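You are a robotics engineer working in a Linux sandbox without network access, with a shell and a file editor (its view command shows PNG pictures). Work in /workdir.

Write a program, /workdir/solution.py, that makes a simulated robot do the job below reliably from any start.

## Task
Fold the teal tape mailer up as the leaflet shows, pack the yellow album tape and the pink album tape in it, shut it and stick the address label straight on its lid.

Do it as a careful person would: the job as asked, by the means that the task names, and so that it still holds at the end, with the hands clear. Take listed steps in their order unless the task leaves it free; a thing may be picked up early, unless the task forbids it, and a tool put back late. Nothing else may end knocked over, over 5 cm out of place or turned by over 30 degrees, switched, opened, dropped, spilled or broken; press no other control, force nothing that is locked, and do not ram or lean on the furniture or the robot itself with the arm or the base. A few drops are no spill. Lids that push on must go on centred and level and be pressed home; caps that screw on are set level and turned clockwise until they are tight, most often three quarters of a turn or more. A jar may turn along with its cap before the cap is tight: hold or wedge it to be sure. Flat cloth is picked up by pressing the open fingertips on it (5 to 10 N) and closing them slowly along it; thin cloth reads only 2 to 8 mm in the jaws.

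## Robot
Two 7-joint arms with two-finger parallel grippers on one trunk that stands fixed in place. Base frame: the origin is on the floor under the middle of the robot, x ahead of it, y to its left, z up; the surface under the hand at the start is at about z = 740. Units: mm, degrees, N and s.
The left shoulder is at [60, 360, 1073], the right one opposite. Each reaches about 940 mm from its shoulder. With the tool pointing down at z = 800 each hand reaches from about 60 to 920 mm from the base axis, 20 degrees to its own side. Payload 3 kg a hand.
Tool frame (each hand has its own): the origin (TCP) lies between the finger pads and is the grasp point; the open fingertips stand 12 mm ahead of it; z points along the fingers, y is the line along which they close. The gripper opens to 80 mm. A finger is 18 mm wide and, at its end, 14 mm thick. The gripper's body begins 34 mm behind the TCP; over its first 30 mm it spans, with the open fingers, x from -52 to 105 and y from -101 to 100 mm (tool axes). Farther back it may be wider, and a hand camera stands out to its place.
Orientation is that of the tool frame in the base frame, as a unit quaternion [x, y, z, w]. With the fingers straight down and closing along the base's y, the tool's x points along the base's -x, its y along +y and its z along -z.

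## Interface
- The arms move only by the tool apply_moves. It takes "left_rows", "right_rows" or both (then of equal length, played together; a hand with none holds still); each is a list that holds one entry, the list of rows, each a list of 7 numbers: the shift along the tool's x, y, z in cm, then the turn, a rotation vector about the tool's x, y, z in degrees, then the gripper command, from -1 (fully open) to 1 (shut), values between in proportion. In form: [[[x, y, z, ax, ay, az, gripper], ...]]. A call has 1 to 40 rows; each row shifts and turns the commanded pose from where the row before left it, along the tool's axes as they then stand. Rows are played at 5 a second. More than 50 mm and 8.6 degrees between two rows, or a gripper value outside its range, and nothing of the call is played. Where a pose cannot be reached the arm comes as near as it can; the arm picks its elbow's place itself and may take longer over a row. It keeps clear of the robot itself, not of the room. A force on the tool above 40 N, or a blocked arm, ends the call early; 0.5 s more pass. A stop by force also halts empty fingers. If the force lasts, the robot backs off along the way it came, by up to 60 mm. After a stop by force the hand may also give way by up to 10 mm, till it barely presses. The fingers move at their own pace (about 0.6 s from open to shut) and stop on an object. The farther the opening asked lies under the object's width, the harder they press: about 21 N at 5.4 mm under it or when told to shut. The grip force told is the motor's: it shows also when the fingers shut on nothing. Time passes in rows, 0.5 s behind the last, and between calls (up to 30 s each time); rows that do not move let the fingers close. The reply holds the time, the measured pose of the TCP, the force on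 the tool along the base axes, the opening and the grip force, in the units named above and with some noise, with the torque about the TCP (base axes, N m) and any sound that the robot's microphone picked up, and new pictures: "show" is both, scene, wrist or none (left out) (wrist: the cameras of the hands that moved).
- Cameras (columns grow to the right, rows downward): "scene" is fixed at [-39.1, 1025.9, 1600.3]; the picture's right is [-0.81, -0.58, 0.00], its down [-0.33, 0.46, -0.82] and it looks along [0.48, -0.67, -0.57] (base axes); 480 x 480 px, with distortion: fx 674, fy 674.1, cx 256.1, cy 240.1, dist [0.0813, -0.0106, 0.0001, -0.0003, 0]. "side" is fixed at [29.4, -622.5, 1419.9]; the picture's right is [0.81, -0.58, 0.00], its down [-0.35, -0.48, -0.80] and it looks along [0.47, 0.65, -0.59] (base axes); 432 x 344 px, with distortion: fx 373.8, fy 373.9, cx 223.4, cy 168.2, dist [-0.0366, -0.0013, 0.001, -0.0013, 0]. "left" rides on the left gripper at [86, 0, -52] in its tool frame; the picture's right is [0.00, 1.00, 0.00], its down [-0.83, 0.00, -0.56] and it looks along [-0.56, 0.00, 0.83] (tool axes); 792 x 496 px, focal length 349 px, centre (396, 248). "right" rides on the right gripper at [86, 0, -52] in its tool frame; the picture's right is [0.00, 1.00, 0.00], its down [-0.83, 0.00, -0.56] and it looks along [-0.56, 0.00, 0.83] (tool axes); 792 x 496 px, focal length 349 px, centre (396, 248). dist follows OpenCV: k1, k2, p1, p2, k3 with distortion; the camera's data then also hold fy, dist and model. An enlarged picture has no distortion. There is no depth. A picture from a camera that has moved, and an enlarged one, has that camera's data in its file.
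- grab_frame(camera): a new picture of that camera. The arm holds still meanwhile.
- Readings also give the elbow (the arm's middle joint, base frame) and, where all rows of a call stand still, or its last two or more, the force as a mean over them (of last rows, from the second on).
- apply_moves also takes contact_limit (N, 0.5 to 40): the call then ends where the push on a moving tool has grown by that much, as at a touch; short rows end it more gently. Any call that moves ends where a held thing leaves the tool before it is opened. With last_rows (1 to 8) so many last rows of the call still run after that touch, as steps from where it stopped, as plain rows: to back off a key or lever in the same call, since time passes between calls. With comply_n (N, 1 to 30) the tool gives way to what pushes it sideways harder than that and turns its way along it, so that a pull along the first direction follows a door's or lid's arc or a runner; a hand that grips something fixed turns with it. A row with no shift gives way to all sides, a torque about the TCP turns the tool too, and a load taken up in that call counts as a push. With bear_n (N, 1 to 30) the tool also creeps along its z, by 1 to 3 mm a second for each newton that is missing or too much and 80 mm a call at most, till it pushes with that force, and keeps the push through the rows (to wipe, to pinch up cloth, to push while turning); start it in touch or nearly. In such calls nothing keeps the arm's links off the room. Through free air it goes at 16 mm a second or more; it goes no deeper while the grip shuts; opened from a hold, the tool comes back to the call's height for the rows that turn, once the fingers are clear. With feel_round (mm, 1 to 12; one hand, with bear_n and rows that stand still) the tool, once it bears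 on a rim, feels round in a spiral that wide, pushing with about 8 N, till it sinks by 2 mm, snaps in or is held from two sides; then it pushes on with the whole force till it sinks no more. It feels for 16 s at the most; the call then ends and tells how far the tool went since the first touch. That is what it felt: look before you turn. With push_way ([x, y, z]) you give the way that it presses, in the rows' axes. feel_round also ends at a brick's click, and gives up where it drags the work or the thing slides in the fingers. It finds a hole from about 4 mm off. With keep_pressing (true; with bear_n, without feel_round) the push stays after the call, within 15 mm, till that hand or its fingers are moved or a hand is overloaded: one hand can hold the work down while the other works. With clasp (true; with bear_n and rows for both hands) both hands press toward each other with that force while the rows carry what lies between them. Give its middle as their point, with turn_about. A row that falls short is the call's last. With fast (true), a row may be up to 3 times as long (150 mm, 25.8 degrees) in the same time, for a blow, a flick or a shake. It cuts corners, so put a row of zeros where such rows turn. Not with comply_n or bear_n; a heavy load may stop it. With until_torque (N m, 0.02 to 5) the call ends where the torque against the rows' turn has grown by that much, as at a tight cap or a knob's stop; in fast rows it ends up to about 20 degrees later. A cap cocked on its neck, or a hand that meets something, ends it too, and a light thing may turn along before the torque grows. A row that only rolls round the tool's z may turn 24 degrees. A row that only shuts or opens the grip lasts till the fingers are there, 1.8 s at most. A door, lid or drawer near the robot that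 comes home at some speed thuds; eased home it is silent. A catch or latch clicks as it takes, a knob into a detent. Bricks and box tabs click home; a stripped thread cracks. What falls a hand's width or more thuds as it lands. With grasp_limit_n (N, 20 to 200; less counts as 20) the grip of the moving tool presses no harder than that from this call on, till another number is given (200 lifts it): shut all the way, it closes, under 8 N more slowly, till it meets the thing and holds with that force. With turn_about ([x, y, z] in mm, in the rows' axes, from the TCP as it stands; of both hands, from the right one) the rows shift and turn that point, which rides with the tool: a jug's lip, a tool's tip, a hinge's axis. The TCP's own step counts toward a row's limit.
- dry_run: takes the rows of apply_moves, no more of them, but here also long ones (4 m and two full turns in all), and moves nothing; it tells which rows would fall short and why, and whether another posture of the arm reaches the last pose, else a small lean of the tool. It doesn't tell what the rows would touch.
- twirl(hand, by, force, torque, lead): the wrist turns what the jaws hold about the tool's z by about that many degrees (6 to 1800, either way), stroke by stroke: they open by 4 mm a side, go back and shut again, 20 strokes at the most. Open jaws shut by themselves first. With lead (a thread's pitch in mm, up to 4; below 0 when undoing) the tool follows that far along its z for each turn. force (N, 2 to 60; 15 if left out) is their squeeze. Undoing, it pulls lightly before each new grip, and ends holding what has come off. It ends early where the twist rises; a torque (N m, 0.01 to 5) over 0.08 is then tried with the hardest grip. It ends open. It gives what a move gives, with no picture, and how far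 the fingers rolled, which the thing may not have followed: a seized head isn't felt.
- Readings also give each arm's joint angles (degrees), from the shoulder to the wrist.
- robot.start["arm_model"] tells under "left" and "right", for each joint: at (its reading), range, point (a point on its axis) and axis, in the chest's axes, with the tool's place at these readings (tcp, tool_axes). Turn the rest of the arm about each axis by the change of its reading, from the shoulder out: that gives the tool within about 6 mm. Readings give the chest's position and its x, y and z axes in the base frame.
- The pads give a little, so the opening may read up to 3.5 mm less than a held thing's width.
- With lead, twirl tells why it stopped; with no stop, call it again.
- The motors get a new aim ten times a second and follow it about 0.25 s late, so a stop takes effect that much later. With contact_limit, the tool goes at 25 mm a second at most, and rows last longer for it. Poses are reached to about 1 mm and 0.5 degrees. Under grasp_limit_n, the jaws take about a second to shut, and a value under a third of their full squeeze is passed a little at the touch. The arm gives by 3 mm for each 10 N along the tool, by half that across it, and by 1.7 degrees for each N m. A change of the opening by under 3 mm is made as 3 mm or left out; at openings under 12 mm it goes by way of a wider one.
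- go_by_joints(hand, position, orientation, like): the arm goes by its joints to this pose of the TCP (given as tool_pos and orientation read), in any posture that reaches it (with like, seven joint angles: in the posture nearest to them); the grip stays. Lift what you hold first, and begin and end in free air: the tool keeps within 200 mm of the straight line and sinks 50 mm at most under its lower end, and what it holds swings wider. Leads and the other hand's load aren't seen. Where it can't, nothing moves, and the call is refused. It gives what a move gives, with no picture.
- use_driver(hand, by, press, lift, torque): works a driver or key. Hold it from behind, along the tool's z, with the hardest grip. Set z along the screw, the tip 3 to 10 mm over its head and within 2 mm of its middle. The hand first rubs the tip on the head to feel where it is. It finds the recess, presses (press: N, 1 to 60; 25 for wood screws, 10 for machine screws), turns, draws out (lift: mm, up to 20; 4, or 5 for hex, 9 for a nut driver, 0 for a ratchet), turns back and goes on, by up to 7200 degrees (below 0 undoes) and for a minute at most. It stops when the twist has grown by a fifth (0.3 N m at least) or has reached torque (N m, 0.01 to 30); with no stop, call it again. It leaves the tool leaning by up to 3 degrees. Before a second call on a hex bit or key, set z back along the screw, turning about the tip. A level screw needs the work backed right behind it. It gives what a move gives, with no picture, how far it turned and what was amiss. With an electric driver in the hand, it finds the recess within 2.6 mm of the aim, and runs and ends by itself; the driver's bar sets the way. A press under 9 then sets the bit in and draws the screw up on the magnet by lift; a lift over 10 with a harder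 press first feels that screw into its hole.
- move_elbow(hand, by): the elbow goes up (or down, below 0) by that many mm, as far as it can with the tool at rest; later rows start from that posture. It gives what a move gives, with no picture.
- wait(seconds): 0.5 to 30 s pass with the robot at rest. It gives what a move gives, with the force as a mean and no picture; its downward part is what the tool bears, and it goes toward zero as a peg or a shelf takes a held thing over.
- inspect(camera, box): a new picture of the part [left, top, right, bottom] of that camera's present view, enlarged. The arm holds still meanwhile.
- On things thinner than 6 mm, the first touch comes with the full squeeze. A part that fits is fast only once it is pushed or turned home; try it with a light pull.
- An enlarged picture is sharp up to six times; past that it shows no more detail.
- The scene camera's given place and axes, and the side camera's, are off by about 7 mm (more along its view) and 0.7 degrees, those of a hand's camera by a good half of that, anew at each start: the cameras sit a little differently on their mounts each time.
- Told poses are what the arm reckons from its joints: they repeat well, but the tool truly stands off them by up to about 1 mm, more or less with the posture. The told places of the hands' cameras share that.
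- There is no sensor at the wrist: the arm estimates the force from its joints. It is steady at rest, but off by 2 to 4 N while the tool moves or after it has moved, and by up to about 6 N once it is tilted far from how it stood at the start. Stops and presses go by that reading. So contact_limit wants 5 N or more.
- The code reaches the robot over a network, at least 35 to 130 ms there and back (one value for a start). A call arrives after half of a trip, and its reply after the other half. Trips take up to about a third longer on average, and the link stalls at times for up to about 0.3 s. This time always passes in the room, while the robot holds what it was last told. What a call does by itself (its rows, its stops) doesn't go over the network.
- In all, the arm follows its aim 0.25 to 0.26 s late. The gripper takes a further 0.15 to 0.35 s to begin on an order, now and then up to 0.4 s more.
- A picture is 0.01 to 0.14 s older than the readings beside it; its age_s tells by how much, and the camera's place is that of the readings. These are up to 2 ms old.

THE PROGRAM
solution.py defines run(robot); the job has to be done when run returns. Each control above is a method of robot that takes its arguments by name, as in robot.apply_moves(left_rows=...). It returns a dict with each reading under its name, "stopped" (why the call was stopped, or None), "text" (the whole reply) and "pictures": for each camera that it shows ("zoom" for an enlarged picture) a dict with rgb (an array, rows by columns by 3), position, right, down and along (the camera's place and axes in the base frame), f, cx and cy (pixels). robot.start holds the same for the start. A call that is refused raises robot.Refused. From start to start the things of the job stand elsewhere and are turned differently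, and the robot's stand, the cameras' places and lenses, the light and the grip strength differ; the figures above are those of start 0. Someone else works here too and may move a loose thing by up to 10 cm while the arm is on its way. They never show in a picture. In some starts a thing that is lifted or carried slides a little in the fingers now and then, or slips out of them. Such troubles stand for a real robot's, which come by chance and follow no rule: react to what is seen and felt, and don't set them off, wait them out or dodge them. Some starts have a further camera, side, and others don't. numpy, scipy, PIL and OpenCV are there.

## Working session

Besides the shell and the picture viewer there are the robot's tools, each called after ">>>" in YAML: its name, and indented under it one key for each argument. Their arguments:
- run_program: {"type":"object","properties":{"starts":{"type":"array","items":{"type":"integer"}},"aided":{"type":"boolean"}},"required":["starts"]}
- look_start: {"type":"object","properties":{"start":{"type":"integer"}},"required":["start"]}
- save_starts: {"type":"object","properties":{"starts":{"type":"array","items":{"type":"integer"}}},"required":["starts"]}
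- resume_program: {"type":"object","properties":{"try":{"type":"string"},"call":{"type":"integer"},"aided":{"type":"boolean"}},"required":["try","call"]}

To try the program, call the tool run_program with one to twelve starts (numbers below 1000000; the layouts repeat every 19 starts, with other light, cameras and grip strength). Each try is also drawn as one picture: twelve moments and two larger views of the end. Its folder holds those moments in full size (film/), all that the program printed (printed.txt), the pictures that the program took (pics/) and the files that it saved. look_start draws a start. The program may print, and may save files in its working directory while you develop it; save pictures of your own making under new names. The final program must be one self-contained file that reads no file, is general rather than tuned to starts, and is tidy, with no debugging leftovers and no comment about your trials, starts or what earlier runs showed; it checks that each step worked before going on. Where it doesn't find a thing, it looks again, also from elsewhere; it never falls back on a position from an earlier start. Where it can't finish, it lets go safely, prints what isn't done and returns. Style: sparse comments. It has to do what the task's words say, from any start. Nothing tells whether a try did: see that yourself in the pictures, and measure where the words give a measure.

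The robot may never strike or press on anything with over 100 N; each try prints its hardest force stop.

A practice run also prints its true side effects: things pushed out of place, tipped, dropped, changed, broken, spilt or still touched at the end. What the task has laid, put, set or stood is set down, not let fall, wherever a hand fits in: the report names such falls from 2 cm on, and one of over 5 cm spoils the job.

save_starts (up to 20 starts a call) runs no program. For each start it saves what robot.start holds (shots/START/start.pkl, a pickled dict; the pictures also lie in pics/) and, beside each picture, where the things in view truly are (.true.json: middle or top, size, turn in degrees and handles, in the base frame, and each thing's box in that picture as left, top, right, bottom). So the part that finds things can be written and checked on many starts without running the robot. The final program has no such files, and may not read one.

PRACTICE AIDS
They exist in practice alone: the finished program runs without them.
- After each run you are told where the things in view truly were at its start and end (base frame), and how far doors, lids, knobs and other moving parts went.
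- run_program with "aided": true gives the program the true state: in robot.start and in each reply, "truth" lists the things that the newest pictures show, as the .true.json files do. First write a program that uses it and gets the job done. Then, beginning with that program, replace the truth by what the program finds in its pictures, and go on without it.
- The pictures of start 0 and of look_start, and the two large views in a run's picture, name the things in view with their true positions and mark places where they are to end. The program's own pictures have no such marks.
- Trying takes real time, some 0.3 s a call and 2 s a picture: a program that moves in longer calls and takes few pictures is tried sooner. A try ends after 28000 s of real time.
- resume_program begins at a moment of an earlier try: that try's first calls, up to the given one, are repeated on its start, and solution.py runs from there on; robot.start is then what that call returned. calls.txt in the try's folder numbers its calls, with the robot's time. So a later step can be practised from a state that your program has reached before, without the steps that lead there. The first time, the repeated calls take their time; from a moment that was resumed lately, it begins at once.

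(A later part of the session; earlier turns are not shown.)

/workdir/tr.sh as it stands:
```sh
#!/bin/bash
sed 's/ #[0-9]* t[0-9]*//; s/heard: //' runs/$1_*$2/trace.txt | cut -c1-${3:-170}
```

```bash
cd /workdir; ./tr.sh 112 171
```

```text
lid L(211,34,5.1) F(-3,3,13) w50.5 box(2,0,3) y0 t1 bw=2 fw=88 lid=-2
T100 R(60,-60,146.2) F(-1,1,3) w2.9 box(65,-1,61) y0 t97 bw=94 fw=-28 lid=3
off R(61,-60,145.0) F(1,2,-0) w2.8 box(100,-1,66) y0 t62 bw=56 fw=6
T138 R(154,-60,112.9) F(-1,-0,4) w2.8 box(182,-1,43) y0 t46 bw=46 fw=66
turned R(-56,-60,42.2) F(0,2,2) w2.9 box(1,0,6) y0 t5 bw=36 fw=84
  > back wall 34 0.93
stood L(11,259,280.0) F(-1,-3,1) w50.0 R(-55,-60,32.9) F(-2,-1,12) w2.8 box(2,0,1) y0 t0 bw=36 fw=89
lid L(211,34,5.3) F(-2,-0,13) w50.1 box(2,-1,4) y0 t2 bw=4 fw=87 lid=-3
T100 R(64,-60,142.5) F(-1,-2,8) w2.8 box(67,-1,57) y0 t99 bw=99 fw=-31
off R(64,-60,142.2) F(1,-4,9) w2.8 box(68,-1,57) y0 t99 bw=99 fw=-32
T138 R(152,-60,108.3) F(1,2,5) w2.9 box(99,-1,41) y0 t137 bw=136 fw=-25
turned R(-55,-60,35.8) F(1,1,2) w2.9 box(2,0,3) y0 t1 bw=66 fw=88
  > back wall 65 0.95
slid R(-56,-60,35.6) F(-0,1,3) w2.9 box(1,0,3) y0 t1 bw=66 fw=88
be L(61,105,38.9) F(-2,-2,0) w80.0 box(1,0,3) y0 t1 bw=66 fw=88
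be1 L(-4,91,39.6) F(2,2,1) w59.9 box(0,0,3) y1 t1 bw=86 fw=88 lbe=67
be140 L(35,71,44.7) F(-1,1,1) w0.0 box(2,-1,3) y0 t1 bw=70 fw=88 lbe=131
bef L(1,110,89.1) F(-1,-1,2) w0.0 box(1,0,3) y0 t1 fw=88 lbe=73
take L(-56,70,24.6) F(0,-1,1) w2.9 box(1,0,3) y1 t1 bw=69 fw=87 lbe=73
handed L(-59,69,23.3) F(-2,-2,2) w2.9 box(1,0,3) y0 t1 fw=79 lbe=73
end box(1,0,3) y0 t1 fw=79 lbe=73
```

```bash
cd /workdir; ./tr.sh 107 187 170 | grep -B3 -A3 '51 N'; echo; for s in 179 174 177 173; do ./tr.sh 107 $s 170 | grep -E '^(square|r90|sq|press|hooked)' | sed -E 's/ y-?[0-9]+ t[0-9]+//; s/ [rl](be|fe|lw|ow)=-?[0-9]+//g' ; echo; done | cut -c1-135
```

```text
be140 L(35,70,44.5) F(0,-2,-2) w0.0 box(2,0,3) y-1 t1 bw=66 fw=88 lbe=127 llw=12
bef L(0,110,89.3) F(1,-2,-2) w0.0 box(2,0,3) y-1 t1 fw=88 lbe=73 llw=12
take L(-57,69,23.9) F(2,-1,-2) w2.9 box(0,1,3) y0 t1 bw=67 fw=87 lbe=73
  ! 46 stopped in row 5 (left hand): the force on the tool passed its limit at 51 N (the readings
handed L(-62,69,24.1) F(-0,-2,4) w2.9 box(-3,-4,14) y-2 t6 fw=79 lbe=72 low=2 lwt=4
[ck handed #47]
be R(62,-104,38.3) F(0,-1,2) w79.6 box(-3,-4,14) y-2 t6 bw=65 fw=79 lbe=72 lfe=2 low=2 lwt=3 row=-4

square L(-53,69,27.3) F(-1,-1,6) w2.8 box(1,-2,4) BW=90.4 bw=90 fw=92
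r90 R(-7,-122,110.4) F(0,0,-2) w35.8 box(1,-2,4) fw=92 riw=3 rwt=3
hooked R(1,-77,26.6) F(-1,1,-2) w35.8 box(2,-1,4) tab(52.1,11.0)o89.9 BW=91.2 fw=91 riw=83 rwt=69
sq R(1,-85,25.6) F(1,-1,0) w9.8 box(3,0,4) tab(81.9,4.2)o90.4 riw=121 rwt=59
sq0 R(0,-84,24.3) F(-2,-0,-2) w9.0 box(1,1,2) tab(81.9,4.1)o90.4 BW=91.1 riw=120 rwt=60
sq8 R(1,-85,25.6) F(-1,-4,1) w10.1 box(2,2,3) tab(81.9,4.0)o90.4 riw=119 rwt=61
press R(0,-91,20.2) F(-2,5,13) w14.3 box(1,-3,2) tab(81.9,3.6)o90.2 bw=82 riw=115 rwt=65
press R(0,-90,19.7) F(-3,4,19) w14.0 box(1,-3,2) tab(81.9,3.1)o90.0 bw=82 riw=110 rwt=70
sq R(1,-84,25.0) F(3,-1,-2) w9.5 box(1,0,3) tab(81.9,4.2)o90.4 bw=81 riw=121 rwt=59
sq0 R(1,-85,25.1) F(1,-2,-3) w9.0 box(1,0,2) tab(81.9,4.1)o90.4 BW=81.2 bw=81 riw=120 rwt=60
sq8 R(2,-85,25.6) F(2,-7,2) w10.1 box(1,1,2) tab(82.0,4.0)o90.4 bw=81 riw=119 rwt=61
press R(0,-91,20.1) F(-1,6,14) w12.6 box(0,-4,2) tab(82.0,3.6)o90.2 bw=82 riw=115 rwt=65
press R(0,-90,19.7) F(-2,5,21) w15.1 box(0,-3,2) tab(80.5,3.2)o89.9 bw=82 riw=109 rwt=69
press R(0,-90,19.6) F(-3,4,27) w15.1 box(0,-3,2) tab(80.5,3.2)o89.8 bw=82 riw=109 rwt=70
sq R(1,-84,25.3) F(2,-3,-1) w9.5 box(1,0,3) tab(81.9,4.2)o90.4 bw=81 riw=121 rwt=59
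sq0 R(1,-85,25.5) F(0,-3,-1) w9.0 box(1,0,2) tab(81.9,4.1)o90.4 BW=81.3 bw=81 riw=120 rwt=60
sq8 R(2,-85,26.4) F(3,-7,-0) w10.1 box(1,1,2) tab(81.9,4.0)o90.4 bw=81 riw=118 rwt=61
press R(0,-91,19.7) F(-2,3,21) w15.1 box(0,-3,2) tab(81.9,3.2)o90.2 bw=82 riw=111 rwt=69
press R(1,-90,18.5) F(-3,2,25) w15.1 box(0,-3,2) tab(81.4,2.1)o90.3 bw=83 riw=100 rwt=79
sq R(1,-84,25.6) F(1,-1,-3) w9.8 box(1,0,2) tab(82.0,3.4)o90.1 bw=88 riw=113 rwt=67
sq0 R(1,-85,25.6) F(2,-3,-2) w9.2 box(0,0,2) tab(81.9,2.9)o90.3 BW=87.5 bw=88 riw=108 rwt=72
sq8 R(2,-85,26.1) F(1,-8,2) w10.4 box(1,1,2) tab(82.1,2.2)o90.4 bw=88 riw=102 rwt=78
press R(0,-91,18.6) F(-2,4,15) w14.6 box(0,-3,2) tab(82.0,2.1)o89.7 bw=84 riw=100 rwt=80 click, click
r90 L(-8,123,109.6) F(-2,0,-1) w35.8 box(1,-1,2) fw=89 liw=3 lwt=3 riw=99 rwt=80
hooked L(0,76,25.8) F(0,-0,0) w35.8 box(1,-1,1) tab(52.1,7.2)o90.2 liw=52 lwt=99 riw=99 rwt=80
sq L(1,84,25.4) F(-0,-3,3) w9.8 box(1,-1,2) tab(82.0,4.0)o90.3 liw=119 lwt=61 riw=99 rwt=80
sq0 L(1,85,25.0) F(1,-3,2) w9.0 box(1,0,2) tab(81.9,3.4)o90.1 liw=113 lwt=67 riw=99 rwt=80
sq8 L(2,85,25.1) F(1,2,2) w10.4 box(1,-1,2) tab(82.0,2.4)o90.4 liw=104 lwt=76 riw=99 rwt=80
press L(0,90,19.3) F(0,-9,17) w14.6 box(0,3,2) tab(81.9,1.9)o89.7 liw=99 lwt=82 riw=99 rwt=80 click, click

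square L(-52,69,26.9) F(-2,-1,6) w2.8 box(3,-1,4) BW=90.0 bw=90 fw=92
r90 R(-7,-123,110.4) F(1,-4,-2) w35.8 box(2,-1,4) fw=92 riw=3 rwt=3
hooked R(2,-77,26.0) F(0,-0,-1) w36.0 box(4,-1,4) tab(53.1,10.5)o89.9 BW=90.7 fw=91 riw=84 rwt=68
sq R(2,-84,25.6) F(2,-2,1) w9.5 box(4,1,3) tab(81.8,4.2)o90.4 riw=121 rwt=59
sq0 R(0,-84,24.1) F(-3,-1,-1) w9.0 box(2,1,2) tab(81.8,4.1)o90.4 BW=90.6 riw=120 rwt=60
sq8 R(1,-85,25.4) F(-3,-6,3) w10.0 box(3,2,3) tab(81.9,3.7)o90.4 riw=115 rwt=64
press R(1,-91,20.3) F(-3,6,16) w14.8 box(1,-2,2) tab(81.9,3.6)o90.1 bw=82 riw=114 rwt=66
press R(1,-91,19.8) F(-3,5,22) w14.5 box(1,-2,2) tab(81.9,2.9)o90.0 bw=82 riw=108 rwt=72
sq R(1,-84,24.8) F(-0,-3,-1) w9.5 box(2,1,2) tab(81.9,4.2)o90.4 bw=82 riw=121 rwt=59
sq0 R(2,-85,25.0) F(-1,-4,0) w9.0 box(2,0,2) tab(81.9,4.0)o90.4 BW=81.6 bw=82 riw=119 rwt=61
sq8 R(2,-85,26.3) F(0,-8,2) w10.0 box(2,1,3) tab(81.9,3.8)o90.4 bw=82 riw=116 rwt=63
press R(1,-91,20.2) F(-5,2,18) w15.0 box(1,-3,2) tab(82.0,3.3)o90.1 bw=82 riw=112 rwt=68
press R(1,-91,19.4) F(-6,4,22) w15.0 box(1,-3,2) tab(81.9,2.5)o90.0 bw=83 riw=104 rwt=76
press R(1,-91,18.7) F(-4,4,26) w15.0 box(1,-2,2) tab(82.0,1.7)o89.6 bw=83 riw=97 rwt=83 click, click
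r90 L(-8,122,109.2) F(-2,0,1) w35.8 box(2,-1,1) fw=89 liw=3 lwt=3 riw=95 rwt=85
hooked L(0,77,26.3) F(-1,-1,2) w36.0 box(2,-1,1) tab(52.2,7.1)o90.3 liw=53 lwt=99 riw=95 rwt=85
sq L(1,83,26.3) F(-0,-5,6) w9.5 box(2,-1,2) tab(81.9,4.1)o90.4 liw=119 lwt=60 riw=95 rwt=85
sq0 L(1,84,25.9) F(-1,-2,7) w9.0 box(2,-1,2) tab(82.0,3.5)o90.1 liw=113 lwt=67 riw=95 rwt=85
sq8 L(2,84,25.3) F(-2,2,6) w10.5 box(2,-1,2) tab(81.9,2.5)o90.4 liw=105 lwt=76 riw=95 rwt=85
press L(0,90,18.4) F(-3,-7,14) w14.8 box(1,3,2) tab(81.9,1.9)o89.7 liw=99 lwt=82 riw=95 rwt=85 click, click

square L(-53,69,26.8) F(0,-0,8) w3.0 box(3,-2,4) BW=87.5 bw=88 fw=92
r90 R(-7,-123,110.2) F(0,-2,-1) w36.3 box(3,-2,4) fw=92 riw=2 rwt=3
hooked R(1,-77,26.0) F(1,2,1) w36.3 box(4,-1,4) tab(53.3,10.3)o89.8 BW=88.2 bw=88 fw=91 riw=83 rwt=69
sq R(1,-84,24.9) F(1,5,2) w9.6 box(4,-1,4) tab(81.9,4.2)o90.4 bw=88 riw=120 rwt=59
sq0 R(0,-85,24.0) F(-4,4,1) w8.9 box(3,0,3) tab(81.9,4.1)o90.4 BW=88.1 bw=88 riw=120 rwt=60
sq8 R(1,-85,25.1) F(-1,-3,4) w10.0 box(3,1,3) tab(81.9,3.9)o90.4 bw=88 riw=118 rwt=62
press R(0,-91,20.4) F(-4,6,21) w14.1 box(1,-4,2) tab(81.9,3.5)o90.1 bw=82 riw=114 rwt=66
press R(-0,-91,19.6) F(-4,5,28) w14.1 box(1,-4,2) tab(81.9,2.8)o90.0 bw=82 riw=107 rwt=73
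sq R(1,-84,24.4) F(2,1,-0) w9.6 box(2,0,2) tab(82.0,4.2)o90.4 bw=82 riw=120 rwt=59
sq0 R(1,-86,24.6) F(1,-1,2) w8.9 box(2,-1,2) tab(81.9,3.8)o90.3 BW=82.5 bw=82 riw=117 rwt=63
sq8 R(2,-85,25.5) F(2,-4,2) w10.4 box(2,0,3) tab(81.9,3.4)o90.4 bw=82 riw=113 rwt=67
press R(0,-91,20.0) F(-4,7,17) w13.3 box(1,-4,2) tab(81.9,3.3)o90.0 bw=82 riw=111 rwt=69
press R(1,-91,19.2) F(-4,5,23) w12.9 box(1,-4,2) tab(82.0,2.3)o90.0 bw=83 riw=103 rwt=78
press R(1,-90,18.3) F(-6,4,28) w12.9 box(1,-4,2) tab(81.9,1.3)o89.8 bw=84 riw=94 rwt=86 click, click
r90 L(-8,122,109.6) F(1,2,0) w35.9 box(2,-2,2) liw=3 lwt=3 riw=92 rwt=87
hooked L(0,76,25.6) F(0,-2,2) w35.9 box(2,-2,2) tab(52.6,6.9)o90.2 BW=87.6 bw=88 fw=88 liw=53 lwt=99 riw=92 rwt=87
sq L(-0,83,25.2) F(2,-6,4) w10.0 box(2,-2,2) tab(82.0,3.8)o90.2 fw=88 liw=117 lwt=63 riw=92 rwt=87
sq0 L(0,84,24.9) F(0,-3,4) w9.2 box(2,-2,1) tab(82.0,3.1)o90.0 fw=88 liw=110 lwt=70 riw=92 rwt=87
sq8 L(0,85,24.6) F(-2,-1,4) w10.4 box(2,-2,2) tab(82.0,2.1)o90.4 fw=88 liw=101 lwt=79 riw=92 rwt=87
press L(1,90,18.3) F(-1,-7,16) w15.2 box(1,2,1) tab(81.9,1.8)o89.6 fw=88 liw=98 lwt=82 riw=92 rwt=87 click, click

square L(-53,69,27.1) F(-2,-0,6) w2.6 box(2,-2,4) BW=89.0 bw=89 fw=92
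r90 R(-6,-122,110.1) F(0,-2,1) w36.0 box(2,-2,4) fw=92 riw=3 rwt=3
hooked R(1,-76,25.8) F(0,0,0) w36.0 box(4,-1,4) tab(52.8,11.1)o89.7 BW=89.7 fw=91 riw=86 rwt=66
sq R(1,-84,25.2) F(2,-2,3) w9.9 box(4,0,4) tab(81.9,4.2)o90.4 riw=120 rwt=59
sq0 R(0,-85,24.0) F(-2,-1,-0) w8.9 box(3,0,2) tab(81.8,4.1)o90.4 BW=89.6 riw=120 rwt=60
sq8 R(1,-85,24.6) F(-3,-6,2) w10.2 box(4,1,3) tab(82.0,3.3)o90.4 riw=112 rwt=68
press R(0,-91,20.1) F(-7,3,19) w13.9 box(2,-4,2) tab(81.9,3.2)o90.1 bw=82 riw=111 rwt=69
press R(1,-91,19.1) F(-5,3,25) w13.5 box(1,-3,2) tab(82.0,2.3)o90.0 bw=83 riw=103 rwt=78
sq R(2,-85,24.3) F(-0,-3,1) w9.6 box(2,0,3) tab(81.8,4.1)o90.4 bw=83 riw=119 rwt=60
sq0 R(2,-86,24.5) F(0,-5,1) w9.2 box(2,-1,2) tab(82.0,3.6)o90.3 BW=82.8 bw=83 riw=115 rwt=65
sq8 R(2,-86,25.1) F(1,-8,3) w10.6 box(2,0,3) tab(82.0,2.7)o90.4 bw=83 riw=106 rwt=74
press R(1,-92,18.9) F(-3,3,18) w13.9 box(1,-4,2) tab(81.9,2.1)o89.9 bw=83 riw=101 rwt=79
press R(1,-91,17.9) F(-2,3,22) w13.9 box(1,-4,2) tab(81.9,1.0)o89.6 bw=88 riw=91 rwt=90 click, click
r90 L(-7,123,110.1) F(-0,4,-3) w35.6 box(1,-2,2) fw=89 liw=3 lwt=3
hooked L(0,77,25.7) F(0,-0,2) w36.6 box(1,-2,1) tab(53.7,6.4)o90.2 liw=54 lwt=99
sq L(1,83,26.4) F(1,-6,3) w9.9 box(1,-1,2) tab(81.9,3.7)o90.2 liw=116 lwt=64
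sq0 L(1,84,26.0) F(-1,-2,3) w9.2 box(2,-1,2) tab(82.0,3.0)o89.9 liw=109 lwt=71
sq8 L(1,84,25.7) F(3,-0,2) w10.6 box(2,-2,2) tab(82.0,2.0)o90.4 liw=100 lwt=80 click, click
press L(0,90,18.8) F(-3,-7,15) w14.5 box(0,2,1) tab(82.0,1.9)o89.7 liw=99 lwt=82
```

```bash
cd /workdir && ls && wc -l p_base.py p_eyes.py p_job.py && cat p_base.py
```

```text
card.py
data
dev.py
e_drop.py
e_full.py
e_lid.py
e_lock.py
e_rest.py
e_roll.py
e_sq.py
e_survey.py
e_t.py
exp.py
fast.py
fin.py
final_latest.py
geo.py
ikb.py
ikc.py
ikfit.py
jl.py
jl2.py
keep.sh
kin.py
lay.py
mk.py
mock.py
mont.py
old
ortho.py
p_base.py
p_eyes.py
p_job.py
pics
post.py
runs
shots
sites.py
solution.py
start0
startposes.pkl
sum.sh
t_159.py
t_186.py
t_avg.py
t_blank.py
t_box.py
t_cal.py
t_cal2.py
t_chk.py
t_close.py
t_exp.py
t_in.py
t_in2.py
t_j.py
t_j2.py
t_job.py
t_lab.py
t_loose.py
t_mat.py
t_mos.py
t_near.py
t_path.py
t_rack.py
t_rosy.py
t_start.py
t_start2.py
t_two.py
t_v.py
t_v2.py
t_x.py
tr.sh
util.py
v
vt.py
  227 p_base.py
  171 p_eyes.py
  891 p_job.py
 1289 total
import re
from contextlib import suppress

import cv2
import numpy as np
from scipy.optimize import least_squares
from scipy.spatial import ConvexHull
from scipy.spatial.transform import Rotation

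X, Y, Z = np.eye(3)
DOWN = np.diag([-1.0, 1.0, -1.0])
SIDE = {'left': 1, 'right': -1}
OTHER = {'left': 'right', 'right': 'left'}
TABLE = 740.0
ELBOW_OUT = [-35, 69, 72, 132, -85, 63, 93]
AT_FEEDER = {'left': [-105, 50, 66, 154, -115, 20, -40], 'right': [60, 60, 15, 70, -60, 38, 20]}
OVER_LID = [5, 28, 45, 142, -130, 42, 70]


def vec(*v):
    return np.array(v, float)


def rot(axis, deg):
    return Rotation.from_rotvec(np.asarray(axis, float) * np.radians(deg)).as_matrix()


def sin(deg):
    return np.sin(np.radians(deg))


def cos(deg):
    return np.cos(np.radians(deg))


class Failed(Exception):
    pass


def raised(p, height):
    """The place straight above p that is at least this high over the table."""
    return p + Z * max(0, TABLE + height - p[2])


def to(p=None, M=None, w=None, speed=220, rest=0):
    """A waypoint: place and axes of the tool, opening, mm/s, and rows of rest after it."""
    return p, M, w, speed, rest


def tip(p, M, w=None, speed=220, rest=0):
    """The waypoint that puts the point midway between the fingertips at p."""
    return to(p - 12 * M[:, 2], M, w, speed, rest)


def jaws(w, rest=0):
    return to(w=w, rest=rest)


def across(M, way):
    """The closing direction of the jaws, signed to agree with way."""
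    return M[:, 1] * np.sign(M[:, 1] @ way)


def poke(p, push, M, **how):
    """The waypoint at which the side of the shut fingers touches p, pushing along push."""
    return tip(p - push * (9 * abs(M[:, 0] @ push) + 14 * abs(M[:, 1] @ push)), M, 0, **how)


class Frame:
    """A level frame: u points away from the robot, v to the left (to the right if side is -1)."""

    def __init__(self, origin, yaw, side=1):
        self.origin, self.yaw, self.side = np.array(origin, float), yaw, side
        self.axes = rot(Z, yaw) * [1, side, 1]

    def of(self, hand):
        return Frame(self.origin, self.yaw, SIDE[hand])

    def at(self, u, v, z):
        return self.origin + self.axes @ vec(u, v, z)

    def dir(self, u, v, z):
        return self.axes @ vec(u, v, z)

    def local(self, p):
        return (np.asarray(p, float) - self.origin) @ self.axes

    def apart(self, other):
        return np.linalg.norm(self.origin - other.origin) + abs(self.yaw - other.yaw)

    def tool(self, camera, back=0.0, out=0.0):
        """Fingers down with the camera turned from the front towards +v, the hand leaning towards +u and +v."""
        lean = rot(Y, back) @ rot(X, -self.side * out)
        return rot(Z, self.yaw) @ lean @ rot(Z, -self.side * camera) @ DOWN

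    def tip(self, u, v, z, M, w=None, **how):
        return tip(self.at(u, v, z), M, w, **how)

    def press(self, u, v, z, M, w, depth):
        """Waypoints that set the fingertips gently on a surface at height z and press depth mm into it."""
        p, give = self.at(u, v, z), Z + M[2, 2] * M[:, 2]
        return [tip(p + 9 * Z, M, w, rest=1), tip(p - min(2, depth) * Z, M, speed=14), tip(p - depth * give / give[2], M, speed=25)]


BASE = Frame((0, 0, TABLE), 0)


def line(start, way):
    """The poses (place, axes, opening), one for each row, that lead from start through the waypoints."""
    (p, M, gap), poses = start, []
    for q, N, w, speed, rest in way:
        q, N, gap = p if q is None else q, M if N is None else N, gap if w is None else w
        turn = Rotation.from_matrix(M.T @ N).as_rotvec(degrees=True)
        n = max(1, int(np.ceil(max(np.linalg.norm(q - p) * 5 / speed, np.linalg.norm(turn) / 8.4) - 1e-4)))
        poses += [(p + (q - p) * k / n, M @ rot(turn, k / n), gap) for k in range(1, n + 1)]
        poses += poses[-1:] * rest
        p, M = q, N
    return poses


def from_shoulder(hand, p, M):
    """The wrist as seen from its shoulder."""
    return p - 210 * M[:, 2] - vec(60, 360 * SIDE[hand], 1073)


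def rows(start, path):
    return [[[*map(float, M.T @ (q - p) / 10), *map(float, Rotation.from_matrix(M.T @ N).as_rotvec(degrees=True)), 1 - gap / 40]
             for (p, M, _), (q, N, gap) in zip([start] + path, path)]]


def padded(paths):
    n = max(map(len, paths.values()))
    return {h: path + path[-1:] * (n - len(path)) for h, path in paths.items()}


class Arms:
    """Plays waypoints. goal is where each hand should be, aim where the robot was last told to hold it."""

    def __init__(self, robot):
        self.robot, self.last, self.heard = robot, robot.start, ''
        self.aim = {h: (*self.pose(h), float(np.clip(self.width(h), 0, 80))) for h in SIDE}
        self.goal = dict(self.aim)

    def pose(self, hand):
        return (np.array(self.last[hand + '_tool_pos'], float),
                Rotation.from_quat(self.last[hand + '_orientation']).as_matrix())

    def fingertips(self, hand):
        p, M = self.pose(hand)
        return p + 12 * M[:, 2]

    def width(self, hand):
        return self.last[hand + '_width']

    def short_of(self, hand, waypoint):
        return np.linalg.norm(self.pose(hand)[0] - waypoint[0])

    def elbow_is_up(self, hand):
        return self.last[hand + '_joint angles'][1] < 35

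    def send(self, paths, **options):
        """One call. Returns the row in which it was stopped, or None."""
        self.last = self.robot.apply_moves(**{h + '_rows': rows(self.aim[h], path) for h, path in paths.items()}, **options)
        self.aim.update({h: path[-1] for h, path in paths.items()})
        lines = self.last['text'].split('\n')
        self.heard += ''.join(t for t in lines if t.startswith('heard'))
        stop = self.last['stopped']
        for h in SIDE:
            if stop or any(t.startswith(h + ' hand out of reach') for t in lines):
                self.aim[h] = (*self.pose(h), self.aim[h][2])
        self.note(lines, stop)  #D
        if stop:
            return int((re.findall(r'row (\d+)', stop) or [min(map(len, paths.values()))])[0])

    def go(self, ways, **options):
        """Plays waypoints for one or both hands; after a stop it goes on slowly. False if a touch ended the move."""
        ways = {**{h: [to()] for h in SIDE if self.aim[h] is not self.goal[h]}, **ways}
        paths = padded({h: line(self.goal[h], way) for h, way in ways.items()})
        goals, stops, slow = {h: path[-1] for h, path in paths.items()}, 0, 0
        while any(paths.values()):
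            paths = padded({h: line(self.aim[h], [to(*pose, speed=20 if i < slow else 245) for i, pose in enumerate(path)])
                            for h, path in paths.items()})
            row = self.send({h: path[:40] for h, path in paths.items()}, **options)
            paths = {h: path[40 if row is None else max(row - 2, 0):] for h, path in paths.items()}
            stops, slow = stops + (row is not None), 0 if row is None else 3
            if row and ('contact_limit' in options or stops > 1):
                break
            if row:
                paths = {h: paths.get(h) or [goals.get(h, self.goal[h])] for h in SIDE}
                paths = padded(paths)
        self.goal.update({h: self.aim[h] for h in paths})
        touched = stops > 0 and 'contact_limit' in options
        if not touched and any(np.linalg.norm(self.aim[h][0] - goal[0]) > 20 for h, goal in goals.items()):
            raise Failed(self.last['stopped'] or 'a hand did not get to its place')
        return not touched

    def travel(self, hand, *way):
        """The same way through free air, bowed forward where the wrist would come too near the shoulder."""
        bowed = []
        for p, M, gap in line(self.goal[hand], way)[:-1]:
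            x, y, z = from_shoulder(hand, p, M)
            bowed.append(to(p + X * max(0, np.sqrt(max(285 ** 2 - y * y - z * z, 0)) - abs(x)), M, gap, 245))
        return bowed + [way[-1]]

    def rise(self, hand, height):
        return to(raised(self.goal[hand][0], height), speed=120)

    def wait(self, seconds):
        self.last = self.robot.wait(seconds=seconds)

    def shortfall(self, hand, way):
        """What the robot has against these waypoints; nothing if it reaches them all."""
        text = self.robot.dry_run(**{hand + '_rows': rows(self.aim[hand], [(p, M, 80) for p, M, *_ in way])})['text']
        return text if 'fall short' in text else ''

    def swing(self, hand, waypoint, like):
        """Goes to a waypoint by the joints, into the posture nearest to like."""
        p, M = waypoint[:2]
        try:
            self.last = self.robot.go_by_joints(hand=hand, position=p.tolist(), like=like,
                                                orientation=Rotation.from_matrix(M).as_quat().tolist())
        except self.robot.Refused:
            return False
        arrived = np.linalg.norm(self.pose(hand)[0] - p) < 5
        self.aim[hand] = self.goal[hand] = (*((p, M) if arrived else self.pose(hand)), self.aim[hand][2])
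        return arrived
```

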